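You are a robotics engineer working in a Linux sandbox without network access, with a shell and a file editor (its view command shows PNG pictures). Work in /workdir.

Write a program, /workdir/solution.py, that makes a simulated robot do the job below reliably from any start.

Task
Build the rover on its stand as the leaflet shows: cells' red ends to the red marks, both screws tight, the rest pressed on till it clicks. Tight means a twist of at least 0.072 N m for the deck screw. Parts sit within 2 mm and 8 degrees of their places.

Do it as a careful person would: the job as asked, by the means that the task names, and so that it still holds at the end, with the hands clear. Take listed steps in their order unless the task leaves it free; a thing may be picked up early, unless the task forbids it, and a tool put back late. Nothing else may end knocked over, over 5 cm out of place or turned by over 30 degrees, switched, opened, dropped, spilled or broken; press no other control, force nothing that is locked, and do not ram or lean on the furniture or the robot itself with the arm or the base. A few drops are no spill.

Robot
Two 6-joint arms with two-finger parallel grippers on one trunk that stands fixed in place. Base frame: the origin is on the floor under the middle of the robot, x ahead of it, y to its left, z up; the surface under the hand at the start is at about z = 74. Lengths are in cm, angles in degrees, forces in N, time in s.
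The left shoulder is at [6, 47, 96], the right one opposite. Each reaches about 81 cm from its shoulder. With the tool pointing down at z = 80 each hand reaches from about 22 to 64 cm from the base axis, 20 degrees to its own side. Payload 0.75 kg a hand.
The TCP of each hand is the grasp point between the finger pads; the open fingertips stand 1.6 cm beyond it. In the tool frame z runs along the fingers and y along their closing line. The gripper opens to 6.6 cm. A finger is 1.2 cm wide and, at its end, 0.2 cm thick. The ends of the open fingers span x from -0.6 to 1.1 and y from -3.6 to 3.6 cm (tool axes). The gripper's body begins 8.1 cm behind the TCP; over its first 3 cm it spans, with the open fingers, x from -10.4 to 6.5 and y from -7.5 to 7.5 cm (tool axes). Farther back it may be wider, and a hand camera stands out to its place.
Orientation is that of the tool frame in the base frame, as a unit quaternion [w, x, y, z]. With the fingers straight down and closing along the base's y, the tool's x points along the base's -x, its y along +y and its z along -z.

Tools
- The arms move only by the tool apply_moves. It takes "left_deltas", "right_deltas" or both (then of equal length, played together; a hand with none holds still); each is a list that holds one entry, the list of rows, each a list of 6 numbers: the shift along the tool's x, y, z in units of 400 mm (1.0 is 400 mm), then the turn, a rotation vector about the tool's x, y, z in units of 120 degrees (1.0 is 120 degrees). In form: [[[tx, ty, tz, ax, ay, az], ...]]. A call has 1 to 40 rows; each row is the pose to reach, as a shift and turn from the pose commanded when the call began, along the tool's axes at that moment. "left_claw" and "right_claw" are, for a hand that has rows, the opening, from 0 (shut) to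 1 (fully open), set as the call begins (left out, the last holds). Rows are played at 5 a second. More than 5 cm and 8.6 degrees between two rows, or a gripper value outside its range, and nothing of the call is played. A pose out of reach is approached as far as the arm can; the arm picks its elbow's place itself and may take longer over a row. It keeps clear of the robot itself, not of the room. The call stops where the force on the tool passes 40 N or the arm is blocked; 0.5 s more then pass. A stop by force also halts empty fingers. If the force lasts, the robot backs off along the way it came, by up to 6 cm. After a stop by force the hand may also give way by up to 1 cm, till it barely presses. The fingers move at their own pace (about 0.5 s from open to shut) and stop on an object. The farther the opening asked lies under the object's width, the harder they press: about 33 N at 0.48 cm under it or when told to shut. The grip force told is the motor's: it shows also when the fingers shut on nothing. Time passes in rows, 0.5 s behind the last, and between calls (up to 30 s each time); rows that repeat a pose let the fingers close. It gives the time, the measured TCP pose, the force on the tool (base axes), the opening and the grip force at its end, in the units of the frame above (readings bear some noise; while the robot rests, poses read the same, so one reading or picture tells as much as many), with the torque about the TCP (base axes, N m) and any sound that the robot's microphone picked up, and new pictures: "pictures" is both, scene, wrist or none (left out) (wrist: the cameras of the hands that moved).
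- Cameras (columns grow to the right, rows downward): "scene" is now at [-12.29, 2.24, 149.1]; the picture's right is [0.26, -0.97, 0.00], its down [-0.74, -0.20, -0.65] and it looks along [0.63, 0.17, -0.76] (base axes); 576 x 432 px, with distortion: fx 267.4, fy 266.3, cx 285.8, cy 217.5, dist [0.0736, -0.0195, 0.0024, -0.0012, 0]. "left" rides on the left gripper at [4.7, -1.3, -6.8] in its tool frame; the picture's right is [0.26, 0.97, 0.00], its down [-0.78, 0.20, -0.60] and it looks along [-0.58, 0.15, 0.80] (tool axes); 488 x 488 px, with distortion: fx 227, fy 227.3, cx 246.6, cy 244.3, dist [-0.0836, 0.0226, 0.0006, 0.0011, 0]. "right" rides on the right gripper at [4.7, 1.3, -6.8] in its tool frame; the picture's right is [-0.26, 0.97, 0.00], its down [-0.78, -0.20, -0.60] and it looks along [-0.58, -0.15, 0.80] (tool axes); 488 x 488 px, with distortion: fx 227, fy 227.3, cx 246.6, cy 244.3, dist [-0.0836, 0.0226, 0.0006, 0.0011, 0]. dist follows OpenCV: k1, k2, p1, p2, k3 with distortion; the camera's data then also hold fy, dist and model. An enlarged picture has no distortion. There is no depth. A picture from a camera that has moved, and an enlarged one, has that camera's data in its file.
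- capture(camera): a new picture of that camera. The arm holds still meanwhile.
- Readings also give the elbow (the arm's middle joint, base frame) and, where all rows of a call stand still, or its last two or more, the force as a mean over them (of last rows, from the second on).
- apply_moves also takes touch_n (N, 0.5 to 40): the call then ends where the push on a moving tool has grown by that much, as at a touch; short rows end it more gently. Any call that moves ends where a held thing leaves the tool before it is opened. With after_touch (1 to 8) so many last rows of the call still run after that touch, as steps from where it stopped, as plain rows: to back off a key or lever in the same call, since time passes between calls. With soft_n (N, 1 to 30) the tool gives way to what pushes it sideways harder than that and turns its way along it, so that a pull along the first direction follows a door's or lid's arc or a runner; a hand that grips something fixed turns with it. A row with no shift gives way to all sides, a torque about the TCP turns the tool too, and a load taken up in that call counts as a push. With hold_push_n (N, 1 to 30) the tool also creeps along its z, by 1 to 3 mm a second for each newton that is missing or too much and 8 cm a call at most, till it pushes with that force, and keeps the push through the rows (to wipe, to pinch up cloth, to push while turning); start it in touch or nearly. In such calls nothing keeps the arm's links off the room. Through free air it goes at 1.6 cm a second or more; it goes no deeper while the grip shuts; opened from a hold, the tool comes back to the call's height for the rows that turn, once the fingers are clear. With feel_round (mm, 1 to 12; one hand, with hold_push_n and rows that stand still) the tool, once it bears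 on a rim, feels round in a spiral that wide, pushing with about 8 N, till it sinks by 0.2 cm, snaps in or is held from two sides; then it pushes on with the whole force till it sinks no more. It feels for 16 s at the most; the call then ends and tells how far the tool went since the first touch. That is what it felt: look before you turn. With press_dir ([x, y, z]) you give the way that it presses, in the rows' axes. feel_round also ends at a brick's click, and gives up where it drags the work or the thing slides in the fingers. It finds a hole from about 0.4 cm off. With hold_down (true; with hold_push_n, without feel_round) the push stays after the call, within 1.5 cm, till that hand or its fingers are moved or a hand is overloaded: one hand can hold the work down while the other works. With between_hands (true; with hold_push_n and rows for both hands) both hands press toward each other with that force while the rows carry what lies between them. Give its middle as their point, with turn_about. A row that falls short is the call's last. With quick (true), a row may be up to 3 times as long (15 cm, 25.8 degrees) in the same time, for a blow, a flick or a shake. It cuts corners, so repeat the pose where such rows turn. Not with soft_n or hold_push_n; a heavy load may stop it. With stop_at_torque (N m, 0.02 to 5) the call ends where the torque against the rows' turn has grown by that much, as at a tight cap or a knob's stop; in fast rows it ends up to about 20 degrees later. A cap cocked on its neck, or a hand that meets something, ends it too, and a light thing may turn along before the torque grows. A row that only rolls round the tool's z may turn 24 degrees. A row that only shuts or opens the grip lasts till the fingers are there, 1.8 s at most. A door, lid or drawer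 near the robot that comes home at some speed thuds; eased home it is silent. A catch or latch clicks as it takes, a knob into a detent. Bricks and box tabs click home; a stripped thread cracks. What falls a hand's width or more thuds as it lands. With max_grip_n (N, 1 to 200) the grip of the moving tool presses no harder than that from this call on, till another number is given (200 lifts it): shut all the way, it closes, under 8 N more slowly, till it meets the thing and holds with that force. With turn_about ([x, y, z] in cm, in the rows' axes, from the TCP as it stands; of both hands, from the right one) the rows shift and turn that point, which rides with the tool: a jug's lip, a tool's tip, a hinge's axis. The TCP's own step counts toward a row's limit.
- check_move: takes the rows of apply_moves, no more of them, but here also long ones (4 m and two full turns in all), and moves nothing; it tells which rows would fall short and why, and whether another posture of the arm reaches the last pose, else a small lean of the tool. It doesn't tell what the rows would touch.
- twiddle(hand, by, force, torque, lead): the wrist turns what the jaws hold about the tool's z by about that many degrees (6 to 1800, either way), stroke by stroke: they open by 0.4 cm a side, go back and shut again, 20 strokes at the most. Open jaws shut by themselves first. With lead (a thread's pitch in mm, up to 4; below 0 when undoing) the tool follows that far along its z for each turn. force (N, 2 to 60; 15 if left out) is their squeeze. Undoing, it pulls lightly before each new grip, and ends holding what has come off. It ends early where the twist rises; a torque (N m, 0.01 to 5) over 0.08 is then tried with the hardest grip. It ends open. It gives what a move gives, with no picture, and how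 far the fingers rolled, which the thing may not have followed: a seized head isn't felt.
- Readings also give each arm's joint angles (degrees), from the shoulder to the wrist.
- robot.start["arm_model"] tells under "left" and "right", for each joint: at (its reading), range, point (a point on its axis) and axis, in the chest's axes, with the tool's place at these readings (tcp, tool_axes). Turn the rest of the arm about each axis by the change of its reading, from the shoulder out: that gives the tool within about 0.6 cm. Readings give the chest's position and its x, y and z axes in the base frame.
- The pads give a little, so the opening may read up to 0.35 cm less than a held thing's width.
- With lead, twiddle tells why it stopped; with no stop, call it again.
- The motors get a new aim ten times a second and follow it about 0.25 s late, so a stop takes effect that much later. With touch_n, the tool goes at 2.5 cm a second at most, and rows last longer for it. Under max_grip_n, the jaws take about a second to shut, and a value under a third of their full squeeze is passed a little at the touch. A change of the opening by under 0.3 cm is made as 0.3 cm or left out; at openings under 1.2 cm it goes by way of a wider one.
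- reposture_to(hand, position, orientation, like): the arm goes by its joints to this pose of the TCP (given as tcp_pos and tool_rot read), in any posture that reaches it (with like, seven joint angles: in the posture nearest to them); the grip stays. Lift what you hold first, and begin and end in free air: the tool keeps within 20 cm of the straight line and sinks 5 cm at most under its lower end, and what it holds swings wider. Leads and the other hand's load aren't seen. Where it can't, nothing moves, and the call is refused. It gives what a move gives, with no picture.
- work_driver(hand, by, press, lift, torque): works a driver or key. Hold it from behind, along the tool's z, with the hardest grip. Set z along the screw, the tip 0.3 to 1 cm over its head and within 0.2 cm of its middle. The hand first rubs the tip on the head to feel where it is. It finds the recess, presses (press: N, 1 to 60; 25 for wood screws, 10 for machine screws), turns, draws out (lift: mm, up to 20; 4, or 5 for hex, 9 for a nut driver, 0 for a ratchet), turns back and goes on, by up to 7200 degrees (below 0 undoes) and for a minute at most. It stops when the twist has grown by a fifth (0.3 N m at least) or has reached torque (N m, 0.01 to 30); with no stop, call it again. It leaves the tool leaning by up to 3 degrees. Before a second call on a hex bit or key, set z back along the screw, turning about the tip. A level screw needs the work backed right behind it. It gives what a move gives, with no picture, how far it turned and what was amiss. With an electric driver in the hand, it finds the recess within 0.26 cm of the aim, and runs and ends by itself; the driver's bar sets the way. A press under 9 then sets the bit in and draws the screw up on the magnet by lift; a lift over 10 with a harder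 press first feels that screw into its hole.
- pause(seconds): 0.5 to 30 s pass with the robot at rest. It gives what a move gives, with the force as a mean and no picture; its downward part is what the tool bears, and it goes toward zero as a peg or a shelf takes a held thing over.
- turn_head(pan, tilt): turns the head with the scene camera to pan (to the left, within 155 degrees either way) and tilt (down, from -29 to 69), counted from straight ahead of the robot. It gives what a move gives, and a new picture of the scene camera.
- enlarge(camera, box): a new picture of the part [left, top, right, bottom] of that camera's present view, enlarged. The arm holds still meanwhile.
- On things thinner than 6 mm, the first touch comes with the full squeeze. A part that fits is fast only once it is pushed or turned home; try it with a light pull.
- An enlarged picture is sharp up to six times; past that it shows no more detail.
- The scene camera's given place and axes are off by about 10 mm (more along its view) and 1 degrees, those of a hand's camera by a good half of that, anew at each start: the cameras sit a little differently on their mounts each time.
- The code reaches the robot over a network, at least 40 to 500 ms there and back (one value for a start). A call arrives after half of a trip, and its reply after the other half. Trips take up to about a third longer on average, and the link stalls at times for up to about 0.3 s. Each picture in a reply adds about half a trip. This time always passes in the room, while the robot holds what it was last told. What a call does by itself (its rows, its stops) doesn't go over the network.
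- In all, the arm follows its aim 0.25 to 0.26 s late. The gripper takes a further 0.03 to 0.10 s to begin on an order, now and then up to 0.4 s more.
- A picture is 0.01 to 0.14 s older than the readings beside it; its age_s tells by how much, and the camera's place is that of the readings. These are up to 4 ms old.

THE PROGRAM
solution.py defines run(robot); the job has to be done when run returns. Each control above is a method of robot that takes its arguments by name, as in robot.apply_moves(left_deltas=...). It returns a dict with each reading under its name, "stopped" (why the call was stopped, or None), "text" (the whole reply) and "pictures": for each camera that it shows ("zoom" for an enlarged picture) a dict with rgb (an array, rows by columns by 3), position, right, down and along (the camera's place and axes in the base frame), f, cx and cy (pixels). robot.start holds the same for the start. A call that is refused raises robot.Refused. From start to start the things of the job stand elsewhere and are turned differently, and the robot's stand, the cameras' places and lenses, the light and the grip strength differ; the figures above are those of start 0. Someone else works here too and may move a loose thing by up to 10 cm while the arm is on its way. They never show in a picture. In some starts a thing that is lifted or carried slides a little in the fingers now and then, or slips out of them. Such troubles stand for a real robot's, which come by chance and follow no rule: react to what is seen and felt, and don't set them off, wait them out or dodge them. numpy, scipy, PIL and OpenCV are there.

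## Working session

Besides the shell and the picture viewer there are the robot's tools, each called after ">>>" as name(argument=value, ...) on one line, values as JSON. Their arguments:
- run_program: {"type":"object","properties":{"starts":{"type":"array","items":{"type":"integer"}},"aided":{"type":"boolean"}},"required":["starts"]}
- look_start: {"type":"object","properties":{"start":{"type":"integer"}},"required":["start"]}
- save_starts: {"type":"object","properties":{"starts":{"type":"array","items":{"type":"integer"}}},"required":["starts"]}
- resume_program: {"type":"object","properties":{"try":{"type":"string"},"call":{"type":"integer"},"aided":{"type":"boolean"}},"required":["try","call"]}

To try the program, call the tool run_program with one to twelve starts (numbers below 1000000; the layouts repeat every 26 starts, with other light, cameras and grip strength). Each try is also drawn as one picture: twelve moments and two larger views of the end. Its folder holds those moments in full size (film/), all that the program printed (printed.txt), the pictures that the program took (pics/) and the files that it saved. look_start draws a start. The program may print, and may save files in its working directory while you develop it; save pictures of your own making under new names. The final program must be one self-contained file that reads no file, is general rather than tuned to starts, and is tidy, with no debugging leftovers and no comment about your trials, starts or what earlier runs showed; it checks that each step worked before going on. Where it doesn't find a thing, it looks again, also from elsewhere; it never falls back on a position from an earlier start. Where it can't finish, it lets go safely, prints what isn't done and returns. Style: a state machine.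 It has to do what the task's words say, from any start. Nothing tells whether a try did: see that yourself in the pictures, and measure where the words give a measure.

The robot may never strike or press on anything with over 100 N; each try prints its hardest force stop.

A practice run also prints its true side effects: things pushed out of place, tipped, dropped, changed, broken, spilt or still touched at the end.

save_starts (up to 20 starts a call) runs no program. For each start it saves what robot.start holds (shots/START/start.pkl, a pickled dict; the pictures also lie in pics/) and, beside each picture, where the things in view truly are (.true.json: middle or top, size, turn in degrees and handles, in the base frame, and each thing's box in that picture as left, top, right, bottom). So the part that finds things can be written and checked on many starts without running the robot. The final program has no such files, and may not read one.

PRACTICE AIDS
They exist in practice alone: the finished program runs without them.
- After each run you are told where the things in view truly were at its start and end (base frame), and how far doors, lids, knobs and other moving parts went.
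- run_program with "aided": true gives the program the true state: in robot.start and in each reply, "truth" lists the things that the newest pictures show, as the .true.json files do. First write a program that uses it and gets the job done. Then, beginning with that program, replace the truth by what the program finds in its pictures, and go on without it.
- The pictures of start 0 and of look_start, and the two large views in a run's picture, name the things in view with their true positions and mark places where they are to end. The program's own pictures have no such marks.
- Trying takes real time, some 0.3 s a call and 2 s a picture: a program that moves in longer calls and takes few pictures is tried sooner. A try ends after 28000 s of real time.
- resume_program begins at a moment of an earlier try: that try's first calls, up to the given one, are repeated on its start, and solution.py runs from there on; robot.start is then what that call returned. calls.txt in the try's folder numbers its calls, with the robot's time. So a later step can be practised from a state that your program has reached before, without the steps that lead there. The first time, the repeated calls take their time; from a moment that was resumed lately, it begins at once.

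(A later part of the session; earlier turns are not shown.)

```bash
cd /workdir; sed -n 420,800p src/h_job.py
```

```text
            search.missed(aside)
            arm.slide(tips(stroke + 0.35))
            look()
            arm.settle(tips(stroke + 0.3), (0.045, 0.5))
            report(self, f'aim {(100 * self.bench.rover[:3, :3].T @ aside).round().astype(int)}', goal)
            for short, caught in stages:
                advance(short)
                while (before := gap()) > caught and stirs:
                    radius = stirs.pop(0)
                    arm.stir(tips(before), apply(arm.held(), middle), radius * normals(way), 10 * radius * way, 3 * way)
                    report(self, f'stir{radius}', goal)
                    if gap() < before - 0.15:
                        aside = offset() - way * (offset() @ way)
                        advance(short)
                if gap() > caught:
                    break
            else:
                yield tips(0)
            left = gap()
            arm.relax()
            if abs(left - stroke) < 0.3:
                arm.touches(carried, middle, way, left - stroke)
            arm.slide(shift(*way * (gap() - stroke - 0.4)) @ arm.tips())

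    def insert(self):
        """Brings the part into its seat, presses it home if it is one that clicks, and lets go."""
        bench, arm, part, seat, goal = self.bench, self.arm, self.arm.load, self.todo[0], self.plan.goal
        look = functools.partial(self.look_at_rover, arm, apply(goal, part.shape.hull))
        self.look_at_rover(arm, apply(bench.rover, bench.built.hull))
        firm = not seat.tips_rover or self.steady(goal @ inv(arm.held()), apply(goal, seat.spot), seat.burden)
        arm.heard = ""
        for tips in self.lower(goal, bench.rover[:3, :3] @ seat.way, seat.stroke, look,
                               Search(bench.rover[:3, :3] @ seat.way), 2 + self.watches):
            if seat.span or not (seat.clicks and firm) or self.press(seat, tips, apply(arm.held(), seat.spot), 0.2):
                break
        else:
            if self.watches < 2:
                return self.watch
            self.retries = 0
            raise Trouble(f"the {part.kind} does not go into its place")
        part.pose, part.perched, self.placed = bench.rover @ seat.pose, True, part
        bench.loose.append(part)
        self.release(RELEASE_SLACK)
        if arm.heard.rfind("snap") > arm.heard.rfind("pop"):
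            return self.advance
        return self.mend if "pop" in arm.heard and "snap" not in arm.heard else self.check

    def watch_load(self, points):
        """Has the other hand's camera look at some points of the load from two sides. Gives from how many it saw them."""
        bench, arm, helper, middle = self.bench, self.arm, self.arm.partner, points.mean(0)
        self.lift_off()
        postures = bench.viewpoints(helper, middle, (5, 8, 11), (20, 40, 55, 70))
        sights, seen_from = unit((helper.tips(postures) @ helper.mount)[:, :3, 3] - middle), []
        in_the_way = gaps(obstacles(arm, arm.joints)[:1] + bench.fitted, middle + np.arange(2, 14.0)[:, None, None] * sights)
        costs = 3 * abs(sights[:, 2] - 0.5) + 2 * ramp(0.3 - in_the_way).sum(0) + 0.3 * bench.random.random(len(postures))
        for _ in range(min(4, len(postures))):
            alike = sum(abs(unit(sights[:, :2]) @ side) for side in seen_from)
            best = (costs + 2 * alike + np.linalg.norm(postures - helper.joints, axis=1) / 300).argmin()
            costs += np.exp(-np.linalg.norm(sights - sights[best], axis=1) / 0.2)
            bench.go(helper, postures[best])
            view = helper.camera.look(helper.eye(), points, 3)
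            helper.shaken(bench.rover[:3, 3])
            if bench.see_rover(helper) and bench.see_rover(helper, view):
                view.eye = helper.eye()
                before = arm.tips() @ arm.held()
                seen_from += [unit(sights[best, :2])] if bench.watch_load(arm, view) else []
                note('  watch', len(seen_from), (step_to(before, arm.tips() @ arm.held(), apply(inv(before), middle)).reshape(2, 3) @ bench.rover[:3, :3]).ravel(), sights[best] @ bench.rover[:3, :3])
            if len(seen_from) == 2:
                break
        return len(seen_from)

    def watch(self):
        """Finds with the other hand's camera where the part really is: its own sees poorly how far off it is."""
        bench, arm, seat, goal = self.bench, self.arm, self.todo[0], self.plan.goal
        self.watches += 1
        arm.slide(backed(goal @ inv(arm.held()), bench.rover[:3, :3] @ seat.way * (seat.stroke + 0.6)))
        self.look_at_rover(arm, apply(goal, arm.load.shape.hull))
        seen = self.sees_load()
        arm.carry(arm.load, arm.held(), WATCH_DOUBTS if seen else np.maximum(WATCH_DOUBTS, SLID_DOUBTS))
        if not self.watch_load(apply(arm.tips() @ arm.held(), arm.load.shape.hull)) and not seen:
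            raise Trouble(f"the {seat.kind} can't be made out in the fingers")
        self.ease_off()
        return self.insert

    def shows_in_place(self, part):
        """Whether the camera of the hand at work shows a part at the next seat."""
        bench, goal = self.bench, self.bench.rover @ self.todo[0].pose
        view = self.look_at_rover(self.arm, apply(goal, part.shape.hull))
        fit = locate(view, part.shape, [goal], 0.7, (0.15, 0.15, 0.15, 3, 3, 3),
                     bench.hiding(self.arm) + drawn(bench.things([part])))
        note('  check', fit and (round(fit.score, 2), log6(inv(goal) @ fit.pose)))
        if not fit or fit.score < 0.45:
            return False
        found = untwisted(part.kind, fit.pose, goal)
        moved_by = np.linalg.norm(apply(found, part.shape.hull) - apply(goal, part.shape.hull), axis=1)
        if part.kind != "screw" and not self.todo[0].clicks:
            return moved_by.max() < 0.42
        return moved_by.mean() < 0.3 or path_lengths(np.array([goal, fit.pose]), 0.45, max(8, 14 / part.shape.radius))[0] < 1

    def check(self):
        """Looks whether the part that was put in is in its place; if that doesn't show, looks again from elsewhere."""
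        part = self.placed
        if norm(self.arm.tips()[:3, 3] - part.centre) > 11 or not self.shows_in_place(part):
            self.ease_off()
            if not self.face(part.centre, (9, 12)) or not self.shows_in_place(part):
                self.placed, part.inspected = None, False
                raise Trouble(f"the {part.kind} is not in its place")
        return self.poke if self.todo[0].clicks else self.advance

    def press_home(self, seat):
        """Presses on a part that is in its seat with shut fingertips. True if it clicks."""
        bench, way = self.bench, self.bench.rover[:3, :3] @ seat.way
        for spot in seat.pokes:
            self.ease_off()
            spot = apply(bench.rover @ seat.pose, np.array(spot))
            arm, tips = poking_pose(bench, seat, spot)
            if arm:
                bench.go(self.use(arm), arm.solve(backed(tips, 2 * way)), seat.span)
                if seat.tips_rover:
                    self.steady(tips, spot, seat.burden)
                arm.heard = ""
                self.land(arm, backed(tips, 0.15 * way) if seat.span else tips, way)
                if seat.span:
                    arm.settle(backed(tips, 0.15 * way), (0.045, 0.5))
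                    arm.set_opening(0)
                self.poking = tips
                self.press(seat, tips, apply(inv(tips), spot))
                arm.relax()
                arm.set_opening(seat.span)
                arm.slide(backed(tips, 2.5 * way), MEDIUM)
                if "snap" in arm.heard:
                    return True
        return False

    def poke(self):
        """Presses the part home; if it won't click, it is taken out and put in anew."""
        seat = self.todo[0]
        if not self.press_home(seat):
            if self.failures < PATIENCE // 2:
                self.shunned.append(self.plan.grasp)
                self.placed.inspected, self.placed = False, None
                raise Trouble(f"the {seat.kind} has not clicked")
            self.undone.append(f"the {seat.kind} has not clicked")
        return self.advance

    def mend(self):
        """Presses the nearest part home again, as something has popped out of its catch."""
        fitted = [seat for seat in SEATS if seat.clicks and seat not in self.todo]
        seat = min(fitted, key=lambda seat: norm((seat.pose - self.todo[0].pose)[:3, 3]), default=None)
        if seat and not self.press_home(seat):
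            self.undone.append(f"the {seat.kind} may have come loose")
        return self.check

    def advance(self):
        seat = self.todo.pop(0)
        self.bench.loose.remove(self.placed)
        self.bench.add_to_rover(Thing(seat.kind, self.bench.rover @ seat.pose))
        self.slack_screws += self.bench.fitted[-1:] if seat.kind == "screw" else []
        self.failures, self.rounds, self.shunned, self.placed = 0, 0, [], None
        self.ease_off()
        return self.choose

    def take_driver(self):
        """Takes the driver out of its holder, or from where it was laid."""
        bench, driver = self.bench, self.bench.driver
        arm = self.face(driver.centre, (16, 20))
        if not arm or not bench.see_part(arm, driver, 2.5):
            raise Trouble("the driver is not where it was")
        bench.see_part(arm, bench.holder, 1.0)
        arm, grasp = driver_grasp(bench, [screw.pose[:3, 3] for screw in self.slack_screws], self.hidden)
        tips = driver.pose @ grasp
        bench.go(self.use(arm), arm.solve(backed(tips, 2 * way_in(tips))), FULL_OPENING)
        for share in (1, 0):
            if not bench.see_part(arm, driver, 1.0):
                raise Trouble("the driver is not where it was")
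            bench.see_part(arm, bench.holder, 1.0)
            tips = driver.pose @ grasp
            arm.slide(backed(tips, share * way_in(tips)), MEDIUM)
        arm.settle(tips, (0.1, 1))
        arm.set_opening(0)
        if abs(arm.opening - DRIVER_WIDTH) > 0.4:
            raise Trouble(f"the grip on the driver is {arm.opening} cm wide, which doesn't fit")
        arm.carry(driver, inv(grasp))
        arm.weight, self.grip_width, self.retries = DRIVER_WEIGHT, arm.opening, 2
        bench.fixtures.remove(driver)
        bench.driver_home = bench.driver_home if driver.perched else driver.pose
        arm.slide(shift(0, 0, DRIVER_LIFT) @ arm.tips(), (0.8, 3))
        return self.choose

    def lay_driver(self):
        """Lays the driver on the table for the time being, as it keeps the hands from a part where it stands."""
        bench, arm, driver = self.bench, self.arm, self.bench.driver
        goal, cost = laying_pose(bench, arm, inv(arm.held()), *berths(bench, self.hidden))
        if cost == np.inf:
            raise Trouble("there is no place to lay the driver")
        bench.go(arm, arm.solve(shift(0, 0, 3) @ goal @ inv(arm.held())))
        self.see_driver()
        arm.slide(shift(0, 0, -0.1) @ goal @ inv(arm.held()), CREEP, free=False)
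        driver.pose, driver.perched, arm.weight, self.hidden = goal, True, 0.0, None
        self.release(FULL_OPENING)
        bench.fixtures.append(driver)
        bench.see_part(arm, driver, 1.5)
        return self.choose

    def see_driver(self):
        """Finds how the driver sits in the fingers."""
        self.see_load()
        self.arm.carry(self.arm.load, self.arm.held(), GRIP_DOUBTS)
        self.bench.see_bit(self.arm)

    def draw_bit(self, rise):
        """Draws the bit up out of a screw's head; while it is wedged there, wriggles it under a light pull."""
        arm, start = self.arm, self.arm.tips()
        arm.relax()
        for radius in 2 * STIRS:
            arm.stir(shift(0, 0, 0.2) @ start, arm.held()[:3, 3], radius * normals(EZ), 8 * radius * EZ, 5 * EZ)
            note('  draw', radius, (arm.tips() - start)[:3, 3], arm.force)
            if (arm.tips() - start)[2, 3] > 0.3:
                break
        arm.slide(shift(0, 0, rise) @ start, free=False)
        note('  drawn', rise, (arm.tips() - start)[:3, 3], arm.force)

    def drive(self):
        """Sets the bit in a screw's head and presses, which starts the driver, till its clutch clicks."""
        bench, arm, screw = self.bench, self.arm, self.slack_screws[0]
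        head = apply(screw.pose, 0.41 * EZ)
        self.see_driver()
        goal, cost = driving_pose(bench, arm, inv(arm.held()), head, arm.joints)
        if cost == np.inf:
            self.retries = 0
            raise Trouble("the driver, as it is held, can't be brought to the screw")

        def tips(height):
            return shift(*aside + height * EZ) @ goal @ inv(arm.held())

        def height():
            return (arm.tips() @ arm.held())[2, 3] - head[2]

        aside = bench.random.normal(0, 0.04 * self.failures, 3) * [1, 1, 0]
        bench.go(arm, arm.solve(tips(1.3)))
        arm.shaken(bench.rover[:3, 3])
        bench.see_rover(arm)
        self.see_driver()
        arm.settle(tips(1.0), (0.15, 0.7))
        self.watch_load(np.array([head, head + 3 * EZ]))
        self.steady(tips(-0.9), head, -13 * EZ)
        arm.settle(tips(0.35), (0.05, 0.5))
        arm.heard = ""
        try:
            arm.slide(tips(-0.6 if screw.driven else -0.2), CREEP, free=False)
            for before, force in zip((0,) + DRIVING_PUSHES, DRIVING_PUSHES):
                clicked = "click" in arm.heard
                arm.push(tips(np.clip(height(), -1.0, 0)), -before * EZ, -force * EZ, arm.held()[:3, 3])
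                report(self, force, goal)
                if clicked:
                    break
        finally:
            screw.driven |= height() < -0.5
            if "click" in arm.heard and height() < -0.1:
                screw.pose = shift(0, 0, -SCREW_RISE) @ screw.pose
                self.slack_screws.remove(screw)
                self.failures, self.retries = 0, 2
        self.draw_bit(1.3 - height())
        self.ease_off()
        if screw in self.slack_screws:
            raise Trouble("the driver has not tightened the screw")
        return self.choose

    def return_driver(self):
        """Stands the driver back in its holder."""
        bench, arm, driver, holder = self.bench, self.arm, self.bench.driver, self.bench.holder
        depth = holder.shape.high[2] - IN_HOLDER[2, 3]

        def look():
            self.see_driver()
            bench.see_part(arm, holder, 1.0)
            goal[:3, 3] = (holder.pose @ IN_HOLDER)[:3, 3]

        goal = bench.driver_home.copy()
        self.see_driver()
        bench.go(arm, arm.solve(shift(0, 0, depth + 1.5) @ goal @ inv(arm.held())))
        look()
        if next(self.lower(goal, -EZ, depth, look, Search(-EZ, 2.5), 10), None) is None:
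            raise Trouble("the driver does not go into its holder")
        driver.pose, driver.perched, arm.weight, self.hidden = goal, False, 0.0, None
        self.release(FULL_OPENING)
        bench.fixtures.append(driver)
        if not bench.see_part(arm, driver, 1.0):
            self.undone.append("the driver does not seem to stand in its holder")
        return self.choose

    def recover(self):
        """Gets the arms into a known state, clear of things."""
        bench, arm = self.bench, self.arm
        for some in bench.arms:
            if some is arm or not some.in_step:
                with contextlib.suppress(self.robot.Refused):
                    some.renew_aim()
        if arm.load and arm.opening < max(self.grip_width - 0.6, 0.12):
            arm.load.pose = arm.tips() @ arm.held()
            self.lose(arm.load)
            arm.carry(None)
        if arm.load is bench.driver and norm((arm.tips() @ arm.held() - bench.rover)[:3, 3]) < 9:
            self.draw_bit(2.2)
        elif arm.load and bench.room(arm, arm.joints) < 0.5:
            arm.slide(shift(0, 0, 2) @ arm.tips())
        elif not arm.load and bench.fitted and bench.room(arm, arm.joints) < 1.5:
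            self.release(PICK_SLACK)
        self.ease_off()
        if bench.askew is not None and self.failures < PATIENCE:
            return self.reseat
        self.retries -= 1
        if arm.load and arm.load is not bench.driver:
            if self.plan.width and self.retries >= 0 and self.failures < PATIENCE:
                return self.carry
            self.shunned.append(inv(arm.held()))
            self.plan = Shift(bench, arm.load, arm)
            if self.plan.cost < np.inf:
                return self.set_down
            raise Trouble(f"there is no place to put the {arm.load.kind} down")
        return self.choose if bench.calibrated or self.failures >= PATIENCE else self.survey

    def reseat(self):
        """Drags the rover off the fence of its stand, on which it has come to ride."""
        bench, tipped, self.bench.askew = self.bench, self.bench.askew, None
        self.retries += 1
        homes = holding_spots(bench)
        downhill, spots = unit(tipped[:3, 2] * [1, 1, 0]), apply(tipped @ inv(bench.rover), homes)
        ways = (homes - spots) * [1, 1, 0] + 0.35 * downhill
        if self.arm.load:
            bench.go(self.arm, self.arm.solve(shift(0, 0, 4) @ self.arm.tips()))
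        else:
            bench.park(self.arm)
        things = bench.things() + obstacles(self.arm, self.arm.joints) * bool(self.arm.load)
        _, arm, tips, best = pressing_pose([arm for arm in bench.arms if not arm.load], homes,
                                           0.3 * (spots.mean(0) - spots) @ downhill - 3 * np.linalg.norm(ways, axis=1), -EZ, things)
        if not arm:
            raise Trouble("there is no way to set the rover straight")
        tips = shift(*spots[best] - homes[best]) @ tips
        bench.go(arm, arm.solve(backed(tips, -2 * EZ)), 0)
        arm.settle(backed(tips, -0.8 * EZ), (0.1, 1))
        arm.slide(tips, CREEP, free=False)
        arm.push(tips, 0 * EZ, -7 * EZ, np.zeros(3))
        goal, way = shift(*ways[best]) @ arm.tips(), unit(ways[best])
        for pull in (3, 6, 9, 12):
            arm.slide(goal, CREEP, free=False, yields=arm.yielding(arm.joints, pull * way - 7 * EZ))
            note('  drag', (arm.tips() - tips)[:3, 3], ways[best], downhill, apply(inv(bench.rover), tips[:3, 3]), log6(inv(bench.rover) @ tipped))
            if (goal - arm.tips())[:3, 3] @ way < 0.1:
                break
        arm.relax()
        arm.slide(shift(0, 0, 2) @ arm.tips(), MEDIUM)
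        self.look_at_rover(arm, apply(bench.rover, bench.built.hull))
        return self.recover

    def finish(self):
        """Makes sure that the rover sits straight on its stand, and takes the hands away."""
        bench = self.bench
        if self.failures < PATIENCE and self.face(bench.rover[:3, 3], (16, 20)):
            self.look_at_rover(self.arm, apply(bench.rover, bench.built.hull))
        for arm in bench.arms:
            bench.park(arm)

    def abandon(self):
        """The last resort: lowers the load onto whatever lies below it, and lets go."""
        arm = self.arm
        if arm.load:
            arm.renew_aim()
            below = np.array([shift(0, 0, -drop) @ arm.tips() for drop in np.arange(0, 50, 0.2)])
            joints = arm.solve(below)
            free = (joint_margin(joints) > 0) & (self.bench.room(arm, np.nan_to_num(joints)) > 0)
            arm.slide(below[free.argmin()], MEDIUM, free=False)
            self.release(FULL_OPENING)
        return self.finish


def run(robot):
    Job(robot).run()
```

```bash
cd /workdir; cat src/e_arm.py
```

```text
# ---------------------------------------------------------------- cameras and arms

class Trouble(Exception):
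    """A step did not work out."""


def camera_pose(picture):
    return pose(np.c_[picture["right"], picture["down"], picture["along"]], picture["position"])


class Camera:
    def __init__(self, robot, name):
        first = robot.start["pictures"][name]
        self.robot, self.name, self.tint = robot, name, table_tint(first["rgb"])
        self.size, self.focal = np.array(first["rgb"].shape[1::-1]), first["f"]
        self.centre, self.bulge = np.array([first["cx"], first["cy"]]), first.get("dist", (0, 0))

    def enlarged(self, slopes):
        """An enlarged picture that holds the rays (x, y, 1) with these slopes."""
        slopes = np.clip(slopes, -1.3, 1.3)
        r2 = (slopes ** 2).sum(1, keepdims=True)
        pixels = slopes * (1 + self.bulge[0] * r2 + self.bulge[1] * r2 ** 2) * self.focal + self.centre
        low, high = np.clip(pixels.min(0), 0, self.size), np.clip(pixels.max(0), 0, self.size)
        half = self.size / 2 * np.clip(((high - low) / self.size).max(), 1 / 6, 0.96)
        middle = np.clip((low + high) / 2, half, self.size - half)
        window = [int(round(v)) for v in np.r_[middle - half, middle + half]]
        return self.robot.enlarge(camera=self.name, box=window)["pictures"]["zoom"]

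    def look(self, eye, points, margin):
        """A view of points, with a margin (cm) round them."""
        seen = apply(inv(eye), points)
        depth = np.maximum(seen[:, 2:], 0.5)
        picture = self.enlarged(np.vstack([(seen[:, :2] + m) / depth for m in (-margin, margin)]))
        return View(balanced(picture["rgb"], self.tint), picture["f"], (picture["cx"] - 0.5, picture["cy"] - 0.5), eye)


FULL_OPENING, FULL_GRIP = 6.6, 200
TIPS = shift(0.3, 0, 1.7)  # the frame of the fingertips in that of the tool
STIFFNESS = np.radians([185.0, 200, 325, 63, 70, 20])  # N m a degree
HAND_MIDDLE = np.array([0, 0, -10.0])
ELBOW_WEIGHT, WRIST_WEIGHT, HAND_WEIGHT, MOST_MOMENT = 8.3, 4.3, 8.3, 11.5  # N, and N m that a shoulder can raise
FAST, SLOW, STIRRING = (4.0, 7.0), (0.5, 2.0), (0.07, 0.7)  # cm and degrees a row

# What is learnt about an arm from pictures: where its base stands, the zeros of its joints, how the camera sits,
# what is left over at the present place, and how the load sits in the fingers.
BASE, ZEROS, MOUNT, LOCAL, GRIP = (np.arange(6) + 6 * k for k in range(5))
DOUBTS = np.array([(1.3, 1.3, 0.3, 0.3, 0.3, 0.8), (0.7, 0.4, 0.4, 3.5, 1.5, 2.2), (0.35, 0.35, 0.6, 0.5, 0.6, 0.6),
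                   (0.025, 0.025, 0.025, 0.08, 0.08, 0.08), (0, 0, 0, 0, 0, 0)])

# How far the motors stop short of their aims: by a bias and a band of friction, both growing with the hand's lever.
BIAS, BIAS_RATE = np.array([(0, 0.13, -0.31, 0, 0, 0), (0, 3.17, 0, 4.6, 2.5, 0)])
BAND, BAND_RATE = np.array([(0.14, 0.33, 0.33, 0.14, 0.15, 0.16), (0, 1.58, 0, 0, 0, 0)])
SCATTER = np.array([0.15, 0.25, 0.3, 0.45, 0.4, 0.45])

# Spheres that cover the hand, in the frame of the fingertips. Those of the fingers, mostly mere points, move with them.
HAND_SPHERES = np.array([(x, y, -10.2, 1.35) for y in np.linspace(-6.8, 6.8, 7)
                         for x in (-2.9 + 0.03 * y * y, 1.5 - 0.013 * y * y)]
                        + [(-1.5, 0, -13.4, 3.3), (-5.6, 0, -13.9, 2.4), (-8.3, 0, -13.3, 2.6), (0, 0, -18, 3.6)]
                        + [(x, y, z, 1.3) for x, z in ((-10.4, -12.1), (-10.6, -13.2), (4.8, -9.7)) for y in (-1.3, 1.3)])
FINGER_SPHERES = np.array([(x, y, -back, 0) for back in (0, 0.4, 0.9, 1.5, 2.2, 3, 4)
                           for x in np.linspace(-0.5 - 0.365 * back, 0.5 + 0.195 * back, 3 if back < 2 else 4)
                           for y in (0.103 * back, 0.143 + 0.448 * back)]
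                          + [(x, y, -back, 1.1) for xs, y, back in (((-1.4, 1.0), 1.6, 5.2), ((-1.8, 1.5), 1.9, 6.6),
                                                                    ((-1.3, 1.1), 1.9, 8.3)) for x in xs])


def hand_spheres(tips, opening):
    """Centres (..., n, 3) and radii of the spheres of a hand at poses (..., 4, 4) of its fingertips."""
    local = np.vstack([HAND_SPHERES, FINGER_SPHERES, FINGER_SPHERES * [1, -1, 1, 1]])
    sides = np.repeat([0, 0.5, -0.5], [len(HAND_SPHERES), len(FINGER_SPHERES), len(FINGER_SPHERES)])
    centres = local[:, :3] + (np.asarray(opening)[..., None] * sides)[..., None] * EY
    return centres @ np.swapaxes(tips[..., :3, :3], -1, -2) + tips[..., None, :3, 3], local[:, 3]


class Arm:
    """One arm. Its joints are the motors' angles; its poses are those of the true fingertips on the bench."""

    def __init__(self, robot, hand):
        self.robot, self.hand, self.camera = robot, hand, Camera(robot, hand)
        self.state, self.doubt = np.zeros(DOUBTS.size), np.diag(DOUBTS.ravel() ** 2)
        self.bias, self.band, self.weight = BIAS.copy(), BAND.copy(), 0.0
        self.joints, self.load, self.seat, self.in_step, self.parked = None, None, np.eye(4), False, False
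        self.shut, self.heard, self.partner = False, "", None
        self.read(robot.start)
        self.aim = self.reading
        self.mount = inv(self.reading @ TIPS) @ camera_pose(robot.start["pictures"][hand])

    def read(self, reply):
        w, x, y, z = reply[self.hand + "_tool_rot"]
        self.reading = pose(Rotation.from_quat([x, y, z, w]).as_matrix(), reply[self.hand + "_tcp_pos"])
        self.opening, self.heard = reply[self.hand + "_gripper_width"], self.heard + str(reply.get("heard") or "")
        self.force, self.squeeze = np.array(reply[self.hand + "_wrist_force"]), reply[self.hand + "_gripper_force"]
        rough = np.delete(reply[self.hand + "_joint angles"], 2).astype(float)
        weights = 1 / np.repeat([0.012, 0.06], 3)
        slopes = rates(functools.partial(forward, self.hand), rough, np.zeros(3)) * weights[:, None]
        left_over = step_to(forward(self.hand, rough), self.reading, np.zeros(3)) * weights
        joints = rough + np.linalg.solve(slopes.T @ slopes + np.eye(6) / 0.03 ** 2, slopes.T @ left_over)
        if self.joints is not None:
            self.forget(np.exp(-norm(joints - self.joints) / 60))
        self.joints = joints

    def forget(self, kept):
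        """What was left over at one place holds less at another."""
        fade = np.ones(len(self.state))
        fade[LOCAL] = kept
        self.state = self.state * fade
        self.doubt = self.doubt * np.outer(fade, fade) + np.diag(DOUBTS.ravel() ** 2 * (1 - fade ** 2))

    def shaken(self, point, far=1.0):
        """The work, to which the arm's base is reckoned, may have slid about a point; by how far, in mm."""
        arm = SHOULDER[self.hand] - point
        ways = np.array([(0.1, 0, 0, 0, 0, 0), (0, 0.1, 0, 0, 0, 0), np.r_[np.radians(np.cross(EZ, arm)), EZ] * 0.6])
        self.doubt[np.ix_(BASE, BASE)] += far ** 2 * ways.T @ ways

    def carry(self, load, seat=np.eye(4), doubts=np.zeros(6)):
        """Notes what the fingers hold, where, and how well that is known."""
        self.load, self.seat = load, seat
        self.state[GRIP] = self.doubt[GRIP] = self.doubt[:, GRIP] = 0
        self.doubt[GRIP, GRIP] = np.square(doubts)

    def base(self, state):
        return nudged(np.eye(4), SHOULDER[self.hand], state[BASE])

    def tips(self, joints=None, state=None):
        joints, state = self.joints if joints is None else joints, self.state if state is None else state
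        return self.base(state) @ forward(self.hand, joints + state[ZEROS]) @ TIPS @ exp6(state[LOCAL])

    def solve(self, tips):
        """The joints for poses of the fingertips; NaN out of reach."""
        return inverse(self.hand, inv(self.base(self.state)) @ tips @ inv(TIPS @ exp6(self.state[LOCAL]))) - self.state[ZEROS]

    def lens(self, state):
        return self.mount @ exp6(state[MOUNT])

    def eye(self, state=None):
        state = self.state if state is None else state
        return self.tips(None, state) @ self.lens(state)

    def held(self, state=None):
        """The pose of the load in the frame of the fingertips."""
        return nudged(self.seat, np.zeros(3), (self.state if state is None else state)[GRIP])

    def spread(self, predict, point):
        slopes = rates(predict, self.state, point)
        return slopes @ self.doubt @ slopes.T

    def learn(self, predict, seen, information, point, floor=(0.01, 0.1)):
        """Takes in that a pose, which depends on the state, was seen."""
        slopes = rates(predict, self.state, point)
        noise = np.linalg.inv(information + 1e-4 * np.eye(6)) + np.diag(np.repeat(floor, 3) ** 2)
        gain = np.linalg.solve(slopes @ self.doubt @ slopes.T + noise, slopes @ self.doubt).T
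        self.state = self.state + gain @ step_to(predict(self.state), seen, point)
        self.doubt = self.doubt - gain @ slopes @ self.doubt

    def touches(self, predict, point, way, short):
        """Takes in that a point of a pose has met something, though it seemed to be short of it along a way."""
        seen = predict(self.state)
        information = np.zeros((6, 6))
        information[:3, :3] = np.outer(way, way) / 0.04 ** 2
        self.learn(predict, shift(*way * short) @ seen, information, point)

    def fingers(self):
        """The fingers as (shape, pose) pairs."""
        return [(Shape(solids), self.tips()) for solids in finger_solids(self.opening)]

    def hiding(self):
        """The fingers and their load as (shape, pose) pairs."""
        return self.fingers() + ([(self.load.shape, self.tips() @ self.held())] if self.load else [])

    def spheres(self, joints, opening=None, loaded=True):
        """Centres (..., n, 3) and radii of spheres that cover the arm and its load."""
        tips, (elbow, wrist) = self.tips(joints), links(self.hand, joints)[:2]
        centres, radii = hand_spheres(tips, self.opening if opening is None else opening)
        limbs = [wrist + (elbow - wrist) * share for share in np.linspace(0, 1, 7)]
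        limbs += [elbow + (SHOULDER[self.hand] - elbow) * share for share in (0.17, 0.34)]
        load = apply(self.held(), self.load.shape.hull) if self.load and loaded else np.zeros((0, 3))
        load = load @ np.swapaxes(tips[..., :3, :3], -1, -2) + tips[..., None, :3, 3]
        return (np.concatenate([centres, np.stack(limbs, -2), load], -2),
                np.r_[radii, np.full(len(limbs), 4.0), np.zeros(load.shape[-2])])

    def yielding(self, joints, force, point=np.zeros(3)):
        """How far the aims have to lie beyond the joints to give a force at a point of the fingertips' frame."""
        return joint_torques(self.hand, joints, apply(TIPS, point), force) / STIFFNESS

    def overloaded(self, joints):
        """Whether, at joints (..., 6), the arm and its load reach out too far for the shoulder to raise them."""
        moment = ELBOW_WEIGHT * np.linalg.norm((links(self.hand, joints)[0] - SHOULDER[self.hand])[..., :2], axis=-1) / 100
        for weight, point in ((WRIST_WEIGHT, -HAND_LENGTH * EZ), (HAND_WEIGHT, HAND_MIDDLE), (self.weight, 0 * EZ)):
            moment += joint_torques(self.hand, joints, point, -weight * EZ)[..., 1]
        return (moment > MOST_MOMENT) & bool(self.weight)

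    def aims(self, joints, ways):
        """The aims that bring the motors to these joints as they turn these ways."""
        lever = joint_torques(self.hand, joints, HAND_MIDDLE, EZ)
        return (joints + self.bias + BIAS_RATE * lever + (self.band + BAND_RATE * abs(lever)) * ways
                + self.yielding(joints, self.weight * EZ))

    def note_lags(self, aim, ways, travel):
        """Learns from where the motors came to rest after a move through free air."""
        miss = aim - self.aims(self.joints, ways)
        if abs(miss).max() > 4:
            self.in_step = False
            raise Trouble(f"the {self.hand} arm did not get where it was sent")
        usual = np.clip(miss, -SCATTER, SCATTER)
        self.bias += (0.8 * (miss - usual) + (0.15 if travel > 5 else 0.3) * usual) * abs(ways)
        self.band = np.clip(self.band + 0.05 * usual * ways, 0.6 * BAND, 1.5 * BAND)

    def play(self, aims, opening=None, **options):
        """Sends tool poses as rows."""
        steps = np.concatenate([self.aim[None], aims])
        parts = np.ceil(path_lengths(steps, 4.9, 8.4) + 1e-6).astype(int)
        aims = np.concatenate([between(a, b, n + 1)[1:] for a, b, n in zip(steps, steps[1:], parts)])
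        if opening is not None:
            self.shut = opening == 0
            options = {"max_grip_n": FULL_GRIP, self.hand + "_claw": float(np.clip(opening / FULL_OPENING, 0, 1)), **options}
        for some in np.array_split(aims, -(-len(aims) // 40)):
            rows = [(log6(inv(self.aim) @ t) / np.repeat([40, 120], 3)).tolist() for t in some]
            reply = self.robot.apply_moves(**{self.hand + "_deltas": [rows]}, **options)
            self.read(reply)
            self.partner.read(reply)
            self.aim = some[-1]
            if reply["stopped"]:
                for arm in (self, self.partner):
                    arm.aim, arm.in_step = arm.idle_aim(), False
                raise Trouble(f"the {self.hand} arm was stopped: {reply['stopped']}")

    def paced(self, path, pace, room):
        """Joints for the rows along a path, with a gentle start and end, and slower where there is little room."""
        lengths = np.maximum(path_lengths(forward(self.hand, path), *pace), abs(np.diff(path, axis=0)).max(1) / 10)
        if room:
            lengths /= np.clip(ndimage.minimum_filter1d(room(path), 9)[1:] / 3.2 - 0.25, 0.3, 1)
        along = np.r_[0, np.cumsum(lengths + 1e-9)]
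        marks = along[-1] - np.array([0.5, 0.15, 0])
        if marks[0] > 0.6:
            marks = np.r_[np.linspace(0.4, marks[0], int(np.ceil(marks[0] - 0.4)) + 1)[:-1], marks]
        return np.transpose([np.interp(marks[marks > 0], along, column) for column in path.T])

    def follow(self, paths, pace=FAST, opening=None, free=True, yields=0, room=None):
        """Moves along paths of joints, making up for the motors' friction."""
        before = self.joints
        rows = np.vstack([self.paced(path, pace, room) for path in paths])
        ways = np.tanh(np.diff(np.vstack([before, rows]), axis=0) / 0.004)
        aims = self.aims(np.vstack([before, rows, rows[[-1, -1]]]), np.vstack([0.7 * ways[0], ways, ways[[-1, -1]]]))
        self.play(forward(self.hand, aims + yields), opening)
        if free:
            steady = ways[-1] * (ways[-3:] * ways[-1] > 0.8).all(0)
            self.note_lags(aims[-1], steady, norm(self.joints - before))

    def line(self, goal, start=None):
        """The joints on the straight way of the fingertips to a pose.

        What an overloaded shoulder can't do falls to the other joints, which tilts the load a little."""
        start = self.tips() if start is None else start
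        path = self.solve(between(start, goal, int(path_lengths(np.array([start, goal]), 0.5, 2)[0]) + 3))
        if joint_margin(path).min() < -2:
            raise Trouble(f"the {self.hand} arm can't reach")
        if self.overloaded(path[0]):
            slopes = rates(lambda joints: self.tips(joints) @ self.held(), path[0], np.zeros(3)) * np.repeat([30, 1], 3)[:, None]
            stand_in = np.insert(np.linalg.lstsq(np.delete(slopes, 1, 1), -slopes[:, 1])[0], 1, 1)
            path += np.outer(np.maximum.accumulate(path[:, 1]) - path[:, 1], stand_in)
        return path

    def slide(self, goal, pace=SLOW, **options):
        self.follow([self.line(goal)], pace, **options)

    def settle(self, goal, within=(0.06, 0.5)):
        """Brings the fingertips to a pose close by, until the motors read it."""
        for _ in range(4):
            if path_lengths(np.array([self.tips(), goal]), *within)[0] < 1:
                return
            self.slide(goal)
        if norm((self.tips() - goal)[:3, 3]) > 0.6:
            self.in_step = False
            raise Trouble(f"something blocks the {self.hand} arm")

    def push(self, goal, first, last, point, rows=4):
        """With the fingertips held up near a pose, changes the force that a point of their frame gives."""
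        joints = self.solve(goal)
        yields = self.yielding(joints, np.linspace(first, last, rows + 1)[[*range(1, rows + 1), -1]], point)
        self.play(forward(self.hand, self.aims(joints, np.tanh(yields / 0.2)) + yields))

    def bear_down(self, goal, force):
        """Presses the fingertips down near a pose, and leaves it to the joints' friction to keep part of that up."""
        self.push(goal, 0 * EZ, -force * EZ, np.zeros(3))
        joints = self.solve(goal)
        self.play(forward(self.hand, self.aims(joints, np.zeros(6)) + self.yielding(joints, -force * EZ))[None])

    def stir(self, middle, point, across, twist, force):
        """Moves a point of the fingertips' frame once round an ellipse and twists to and fro, while it gives a force."""
        angles = np.linspace(0, 2 * np.pi, 17)
        steps = np.c_[np.c_[np.cos(angles), np.sin(angles)] @ across, np.outer(np.sin(2 * angles), twist)]
        path = self.solve(np.array([nudged(middle, apply(middle, point), step) for step in steps]))
        self.follow([np.vstack([self.joints, path])], STIRRING, free=False, yields=self.yielding(self.joints, force, point))

    def idle_aim(self):
        return forward(self.hand, self.aims(self.joints, np.zeros(6)))

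    def relax(self):
        """Takes back any push."""
        self.play(np.array([self.idle_aim()] * 2))

    def set_opening(self, opening, **options):
        self.play(np.array([self.aim] * 4), opening, **options)

    def grip(self, firmly):
        """Shuts the fingers softly, so that nothing is flicked away, and then harder: on thin things, from a little way off."""
        self.set_opening(0, max_grip_n=6)
        self.set_opening(0, max_grip_n=FULL_GRIP if firmly else 11)
        if firmly and self.squeeze < 15:
            self.set_opening(self.opening + 0.35)
            self.set_opening(0)

    def renew_aim(self):
        """Gives the arm an aim that is known outright: to stay where it is."""
        self.bias = BIAS.copy()
        aim = self.idle_aim()
        x, y, z, w = Rotation.from_matrix(aim[:3, :3]).as_quat().tolist()
        self.read(self.robot.reposture_to(hand=self.hand, position=aim[:3, 3].tolist(), orientation=[w, x, y, z],
                                          like=np.insert(self.joints, 2, 0).tolist()))
        self.aim, self.in_step = aim, True
```

```bash
cd /workdir; cat dev/t88.py; cat dev/t84.py; cat dev/ck.py; grep -n "def locate" -A42 src/d_vision.py
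```

```text
exec(open('/workdir/dev/ck.py').read())
import pickle,re
QUIET[0]=True
for run in sorted(glob.glob('/workdir/runs/06[0167]_start*'))+sorted(glob.glob('/workdir/runs/05*_start*')):
    if not os.path.exists(run+'/notes.txt'): continue
    ns=[int(m) for m in re.findall(r'#(\d+) fingers',open(run+'/notes.txt').read())]
    if len(ns)<6: continue
    out=[]
    for n in (ns[0],ns[3]):
        d=pickle.load(open(f'{run}/o/{n:04d}.pkl','rb'))
        im=cv2.imdecode(d['jpg'],1); v=View(im.astype(np.float32)/170,d['focal'],d['centre'],d['eye'])
        tips=d['guesses'][0]; sh,root=[Shape(s) for s in finger_solids(6.6)]
        sight=unit(tips[:3,3]-v.eye[:3,3]); sp=d['spread'].copy(); sp[:3,:3]+=0.4*np.outer(sight,sight)
        gs=[shift(*sight*k)@tips for k in (0,-0.5,0.5,-1,1,-1.5,1.5,-2,2)]
        f0=_locate(v,sh,[tips],1.0,d['spread'],[(root,tips)])
        f=_locate(v,sh,gs,1.0,sp,[(root,tips)],6,True)
        out.append(f"{f0.score if f0 else 0:.2f} {f.score:.2f} {(v.eye[:3,:3].T@(f.pose-tips)[:3,3]).round(2)}")
    print(run[-11:],*out,sep=' | ')
exec(open('/workdir/dev/ck.py').read())
import resource
rss=lambda: resource.getrusage(resource.RUSAGE_SELF).ru_maxrss/1024
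print('start',rss())
job=load('067_start68',350); b=job.bench
print('loaded',rss())
t0=time.time(); parts=[p for p in b.loose if p.kind=='clip']
p=best_plan(b,parts,job.todo[0]); print(p.cost,rss(),time.time()-t0)
t0=time.time(); p=Shift(b,parts[0]); print(p.cost,rss(),time.time()-t0)
# exec'd helper: load a checkpoint offline
import os,sys,glob
_cwd=os.getcwd(); os.makedirs('/tmp/w',exist_ok=True); os.chdir('/tmp/w')
exec(''.join(open(f).read() for f in sorted(glob.glob('/workdir/src/*.py')))+open('/workdir/dev/hook.py').read())
os.chdir(_cwd); print=_print
def load(run,t):
    fs=sorted(glob.glob(f'/workdir/runs/{run}*/ck_*.pkl'),key=lambda f:abs(float(f.split('ck_')[1][:-4])-t))
    job=Up(open(fs[0],'rb')).load()[0]; job.bench.arms[1].partner,job.bench.arms[0].partner=job.bench.arms; JOB[0]=job; QUIET[0]=True; return job
277:def locate(view, shape, guesses, reach, spread, others=(), tries=3, sampled=False):
278-    """The best fit of a shape within a reach (cm) of some guessed poses, or None.
279-
280-    The spread is the uncertainty of a guess: six deviations, or their covariance.
281-    Sampled guesses are only points to start from: the first is the one that is expected."""
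282-    spread = np.diag(np.square(spread)) if np.ndim(spread) == 1 else spread
283-    prior, centre = np.linalg.inv(spread), apply(guesses[0], shape.centre)
284-    scale = view.scale(centre)
285-    corners = np.vstack([view.pixels(apply(t, shape.points[::3])) for t in guesses])
286-    low, high = corners.min(0) - (reach + 0.3) * scale - 6, corners.max(0) + (reach + 0.3) * scale + 6
287-    finest = min(1.0, max(45.0, 90 / shape.radius) / scale)
288-    shrink = min(finest, max(7.0, 22 / shape.radius, 7 / reach) / scale)
289-    sizes = np.geomspace(shrink, finest, int(np.log2(finest / shrink) + 1.8))
290-    if view.patch(low, high, shrink) is None:
291-        return None
292-    if glitters := GLITTER in shape.colours:
293-        finest = min(finest, 60 / scale)
294-        fine = view.patch(low, high, finest).painted(scale * finest)
295-        levels = [fine.patch((0, 0), fine.size, size) for size in (min(shrink / finest, 1), 1)]
296-    else:
297-        levels = [view.patch(low, high, size) for size in sizes]
298-    coarse = levels[0]
299-    coarse.cover(others)
300-    radius = int(np.ceil(reach * scale * shrink))
301-    windows = sliding_window_view(coarse.layers(radius), (2 * radius + 1,) * 2, axis=(1, 2))
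302-    edges = int(np.clip(12 * len(shape.planes), 100, 500))
303-    slides = [Sketch(coarse, shape, t, edges // 2).slide(windows) for t in guesses]
304-    fits = []
305-    for k in np.argsort([-score for score, _ in slides])[:tries]:
306-        if slides[k][0] < max(0.25, 0.8 * max(score for score, _ in slides)):
307-            break
308-        centre = apply(guesses[k], shape.centre)
309-        slopes = pixel_rates(coarse, centre[None], centre)[0]
310-        t = nudged(guesses[k], centre, spread @ slopes.T @ np.linalg.solve(slopes @ spread @ slopes.T, slides[k][1]))
311-        expected = guesses[0] if sampled else guesses[k]
312-        fits.append((refine(coarse, shape, t, expected, prior, (3, 1.5), edges), expected))
313-    for guess in guesses[:tries // 2] if sampled else ():
314-        fits.append((refine(coarse, shape, guess, guesses[0], prior, (2, 1.5), edges), guesses[0]))
315-    for level in levels[1:]:
316-        level.cover(others)
317-        best = max((fit.score for fit, _ in fits if fit), default=0)
318-        fits = [(refine(level, shape, fit.pose, expected, prior, (3, 1.5), 2 * edges), expected)
319-                for fit, expected in fits if fit and fit.score > best - 0.1 - 0.2 * glitters]
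```

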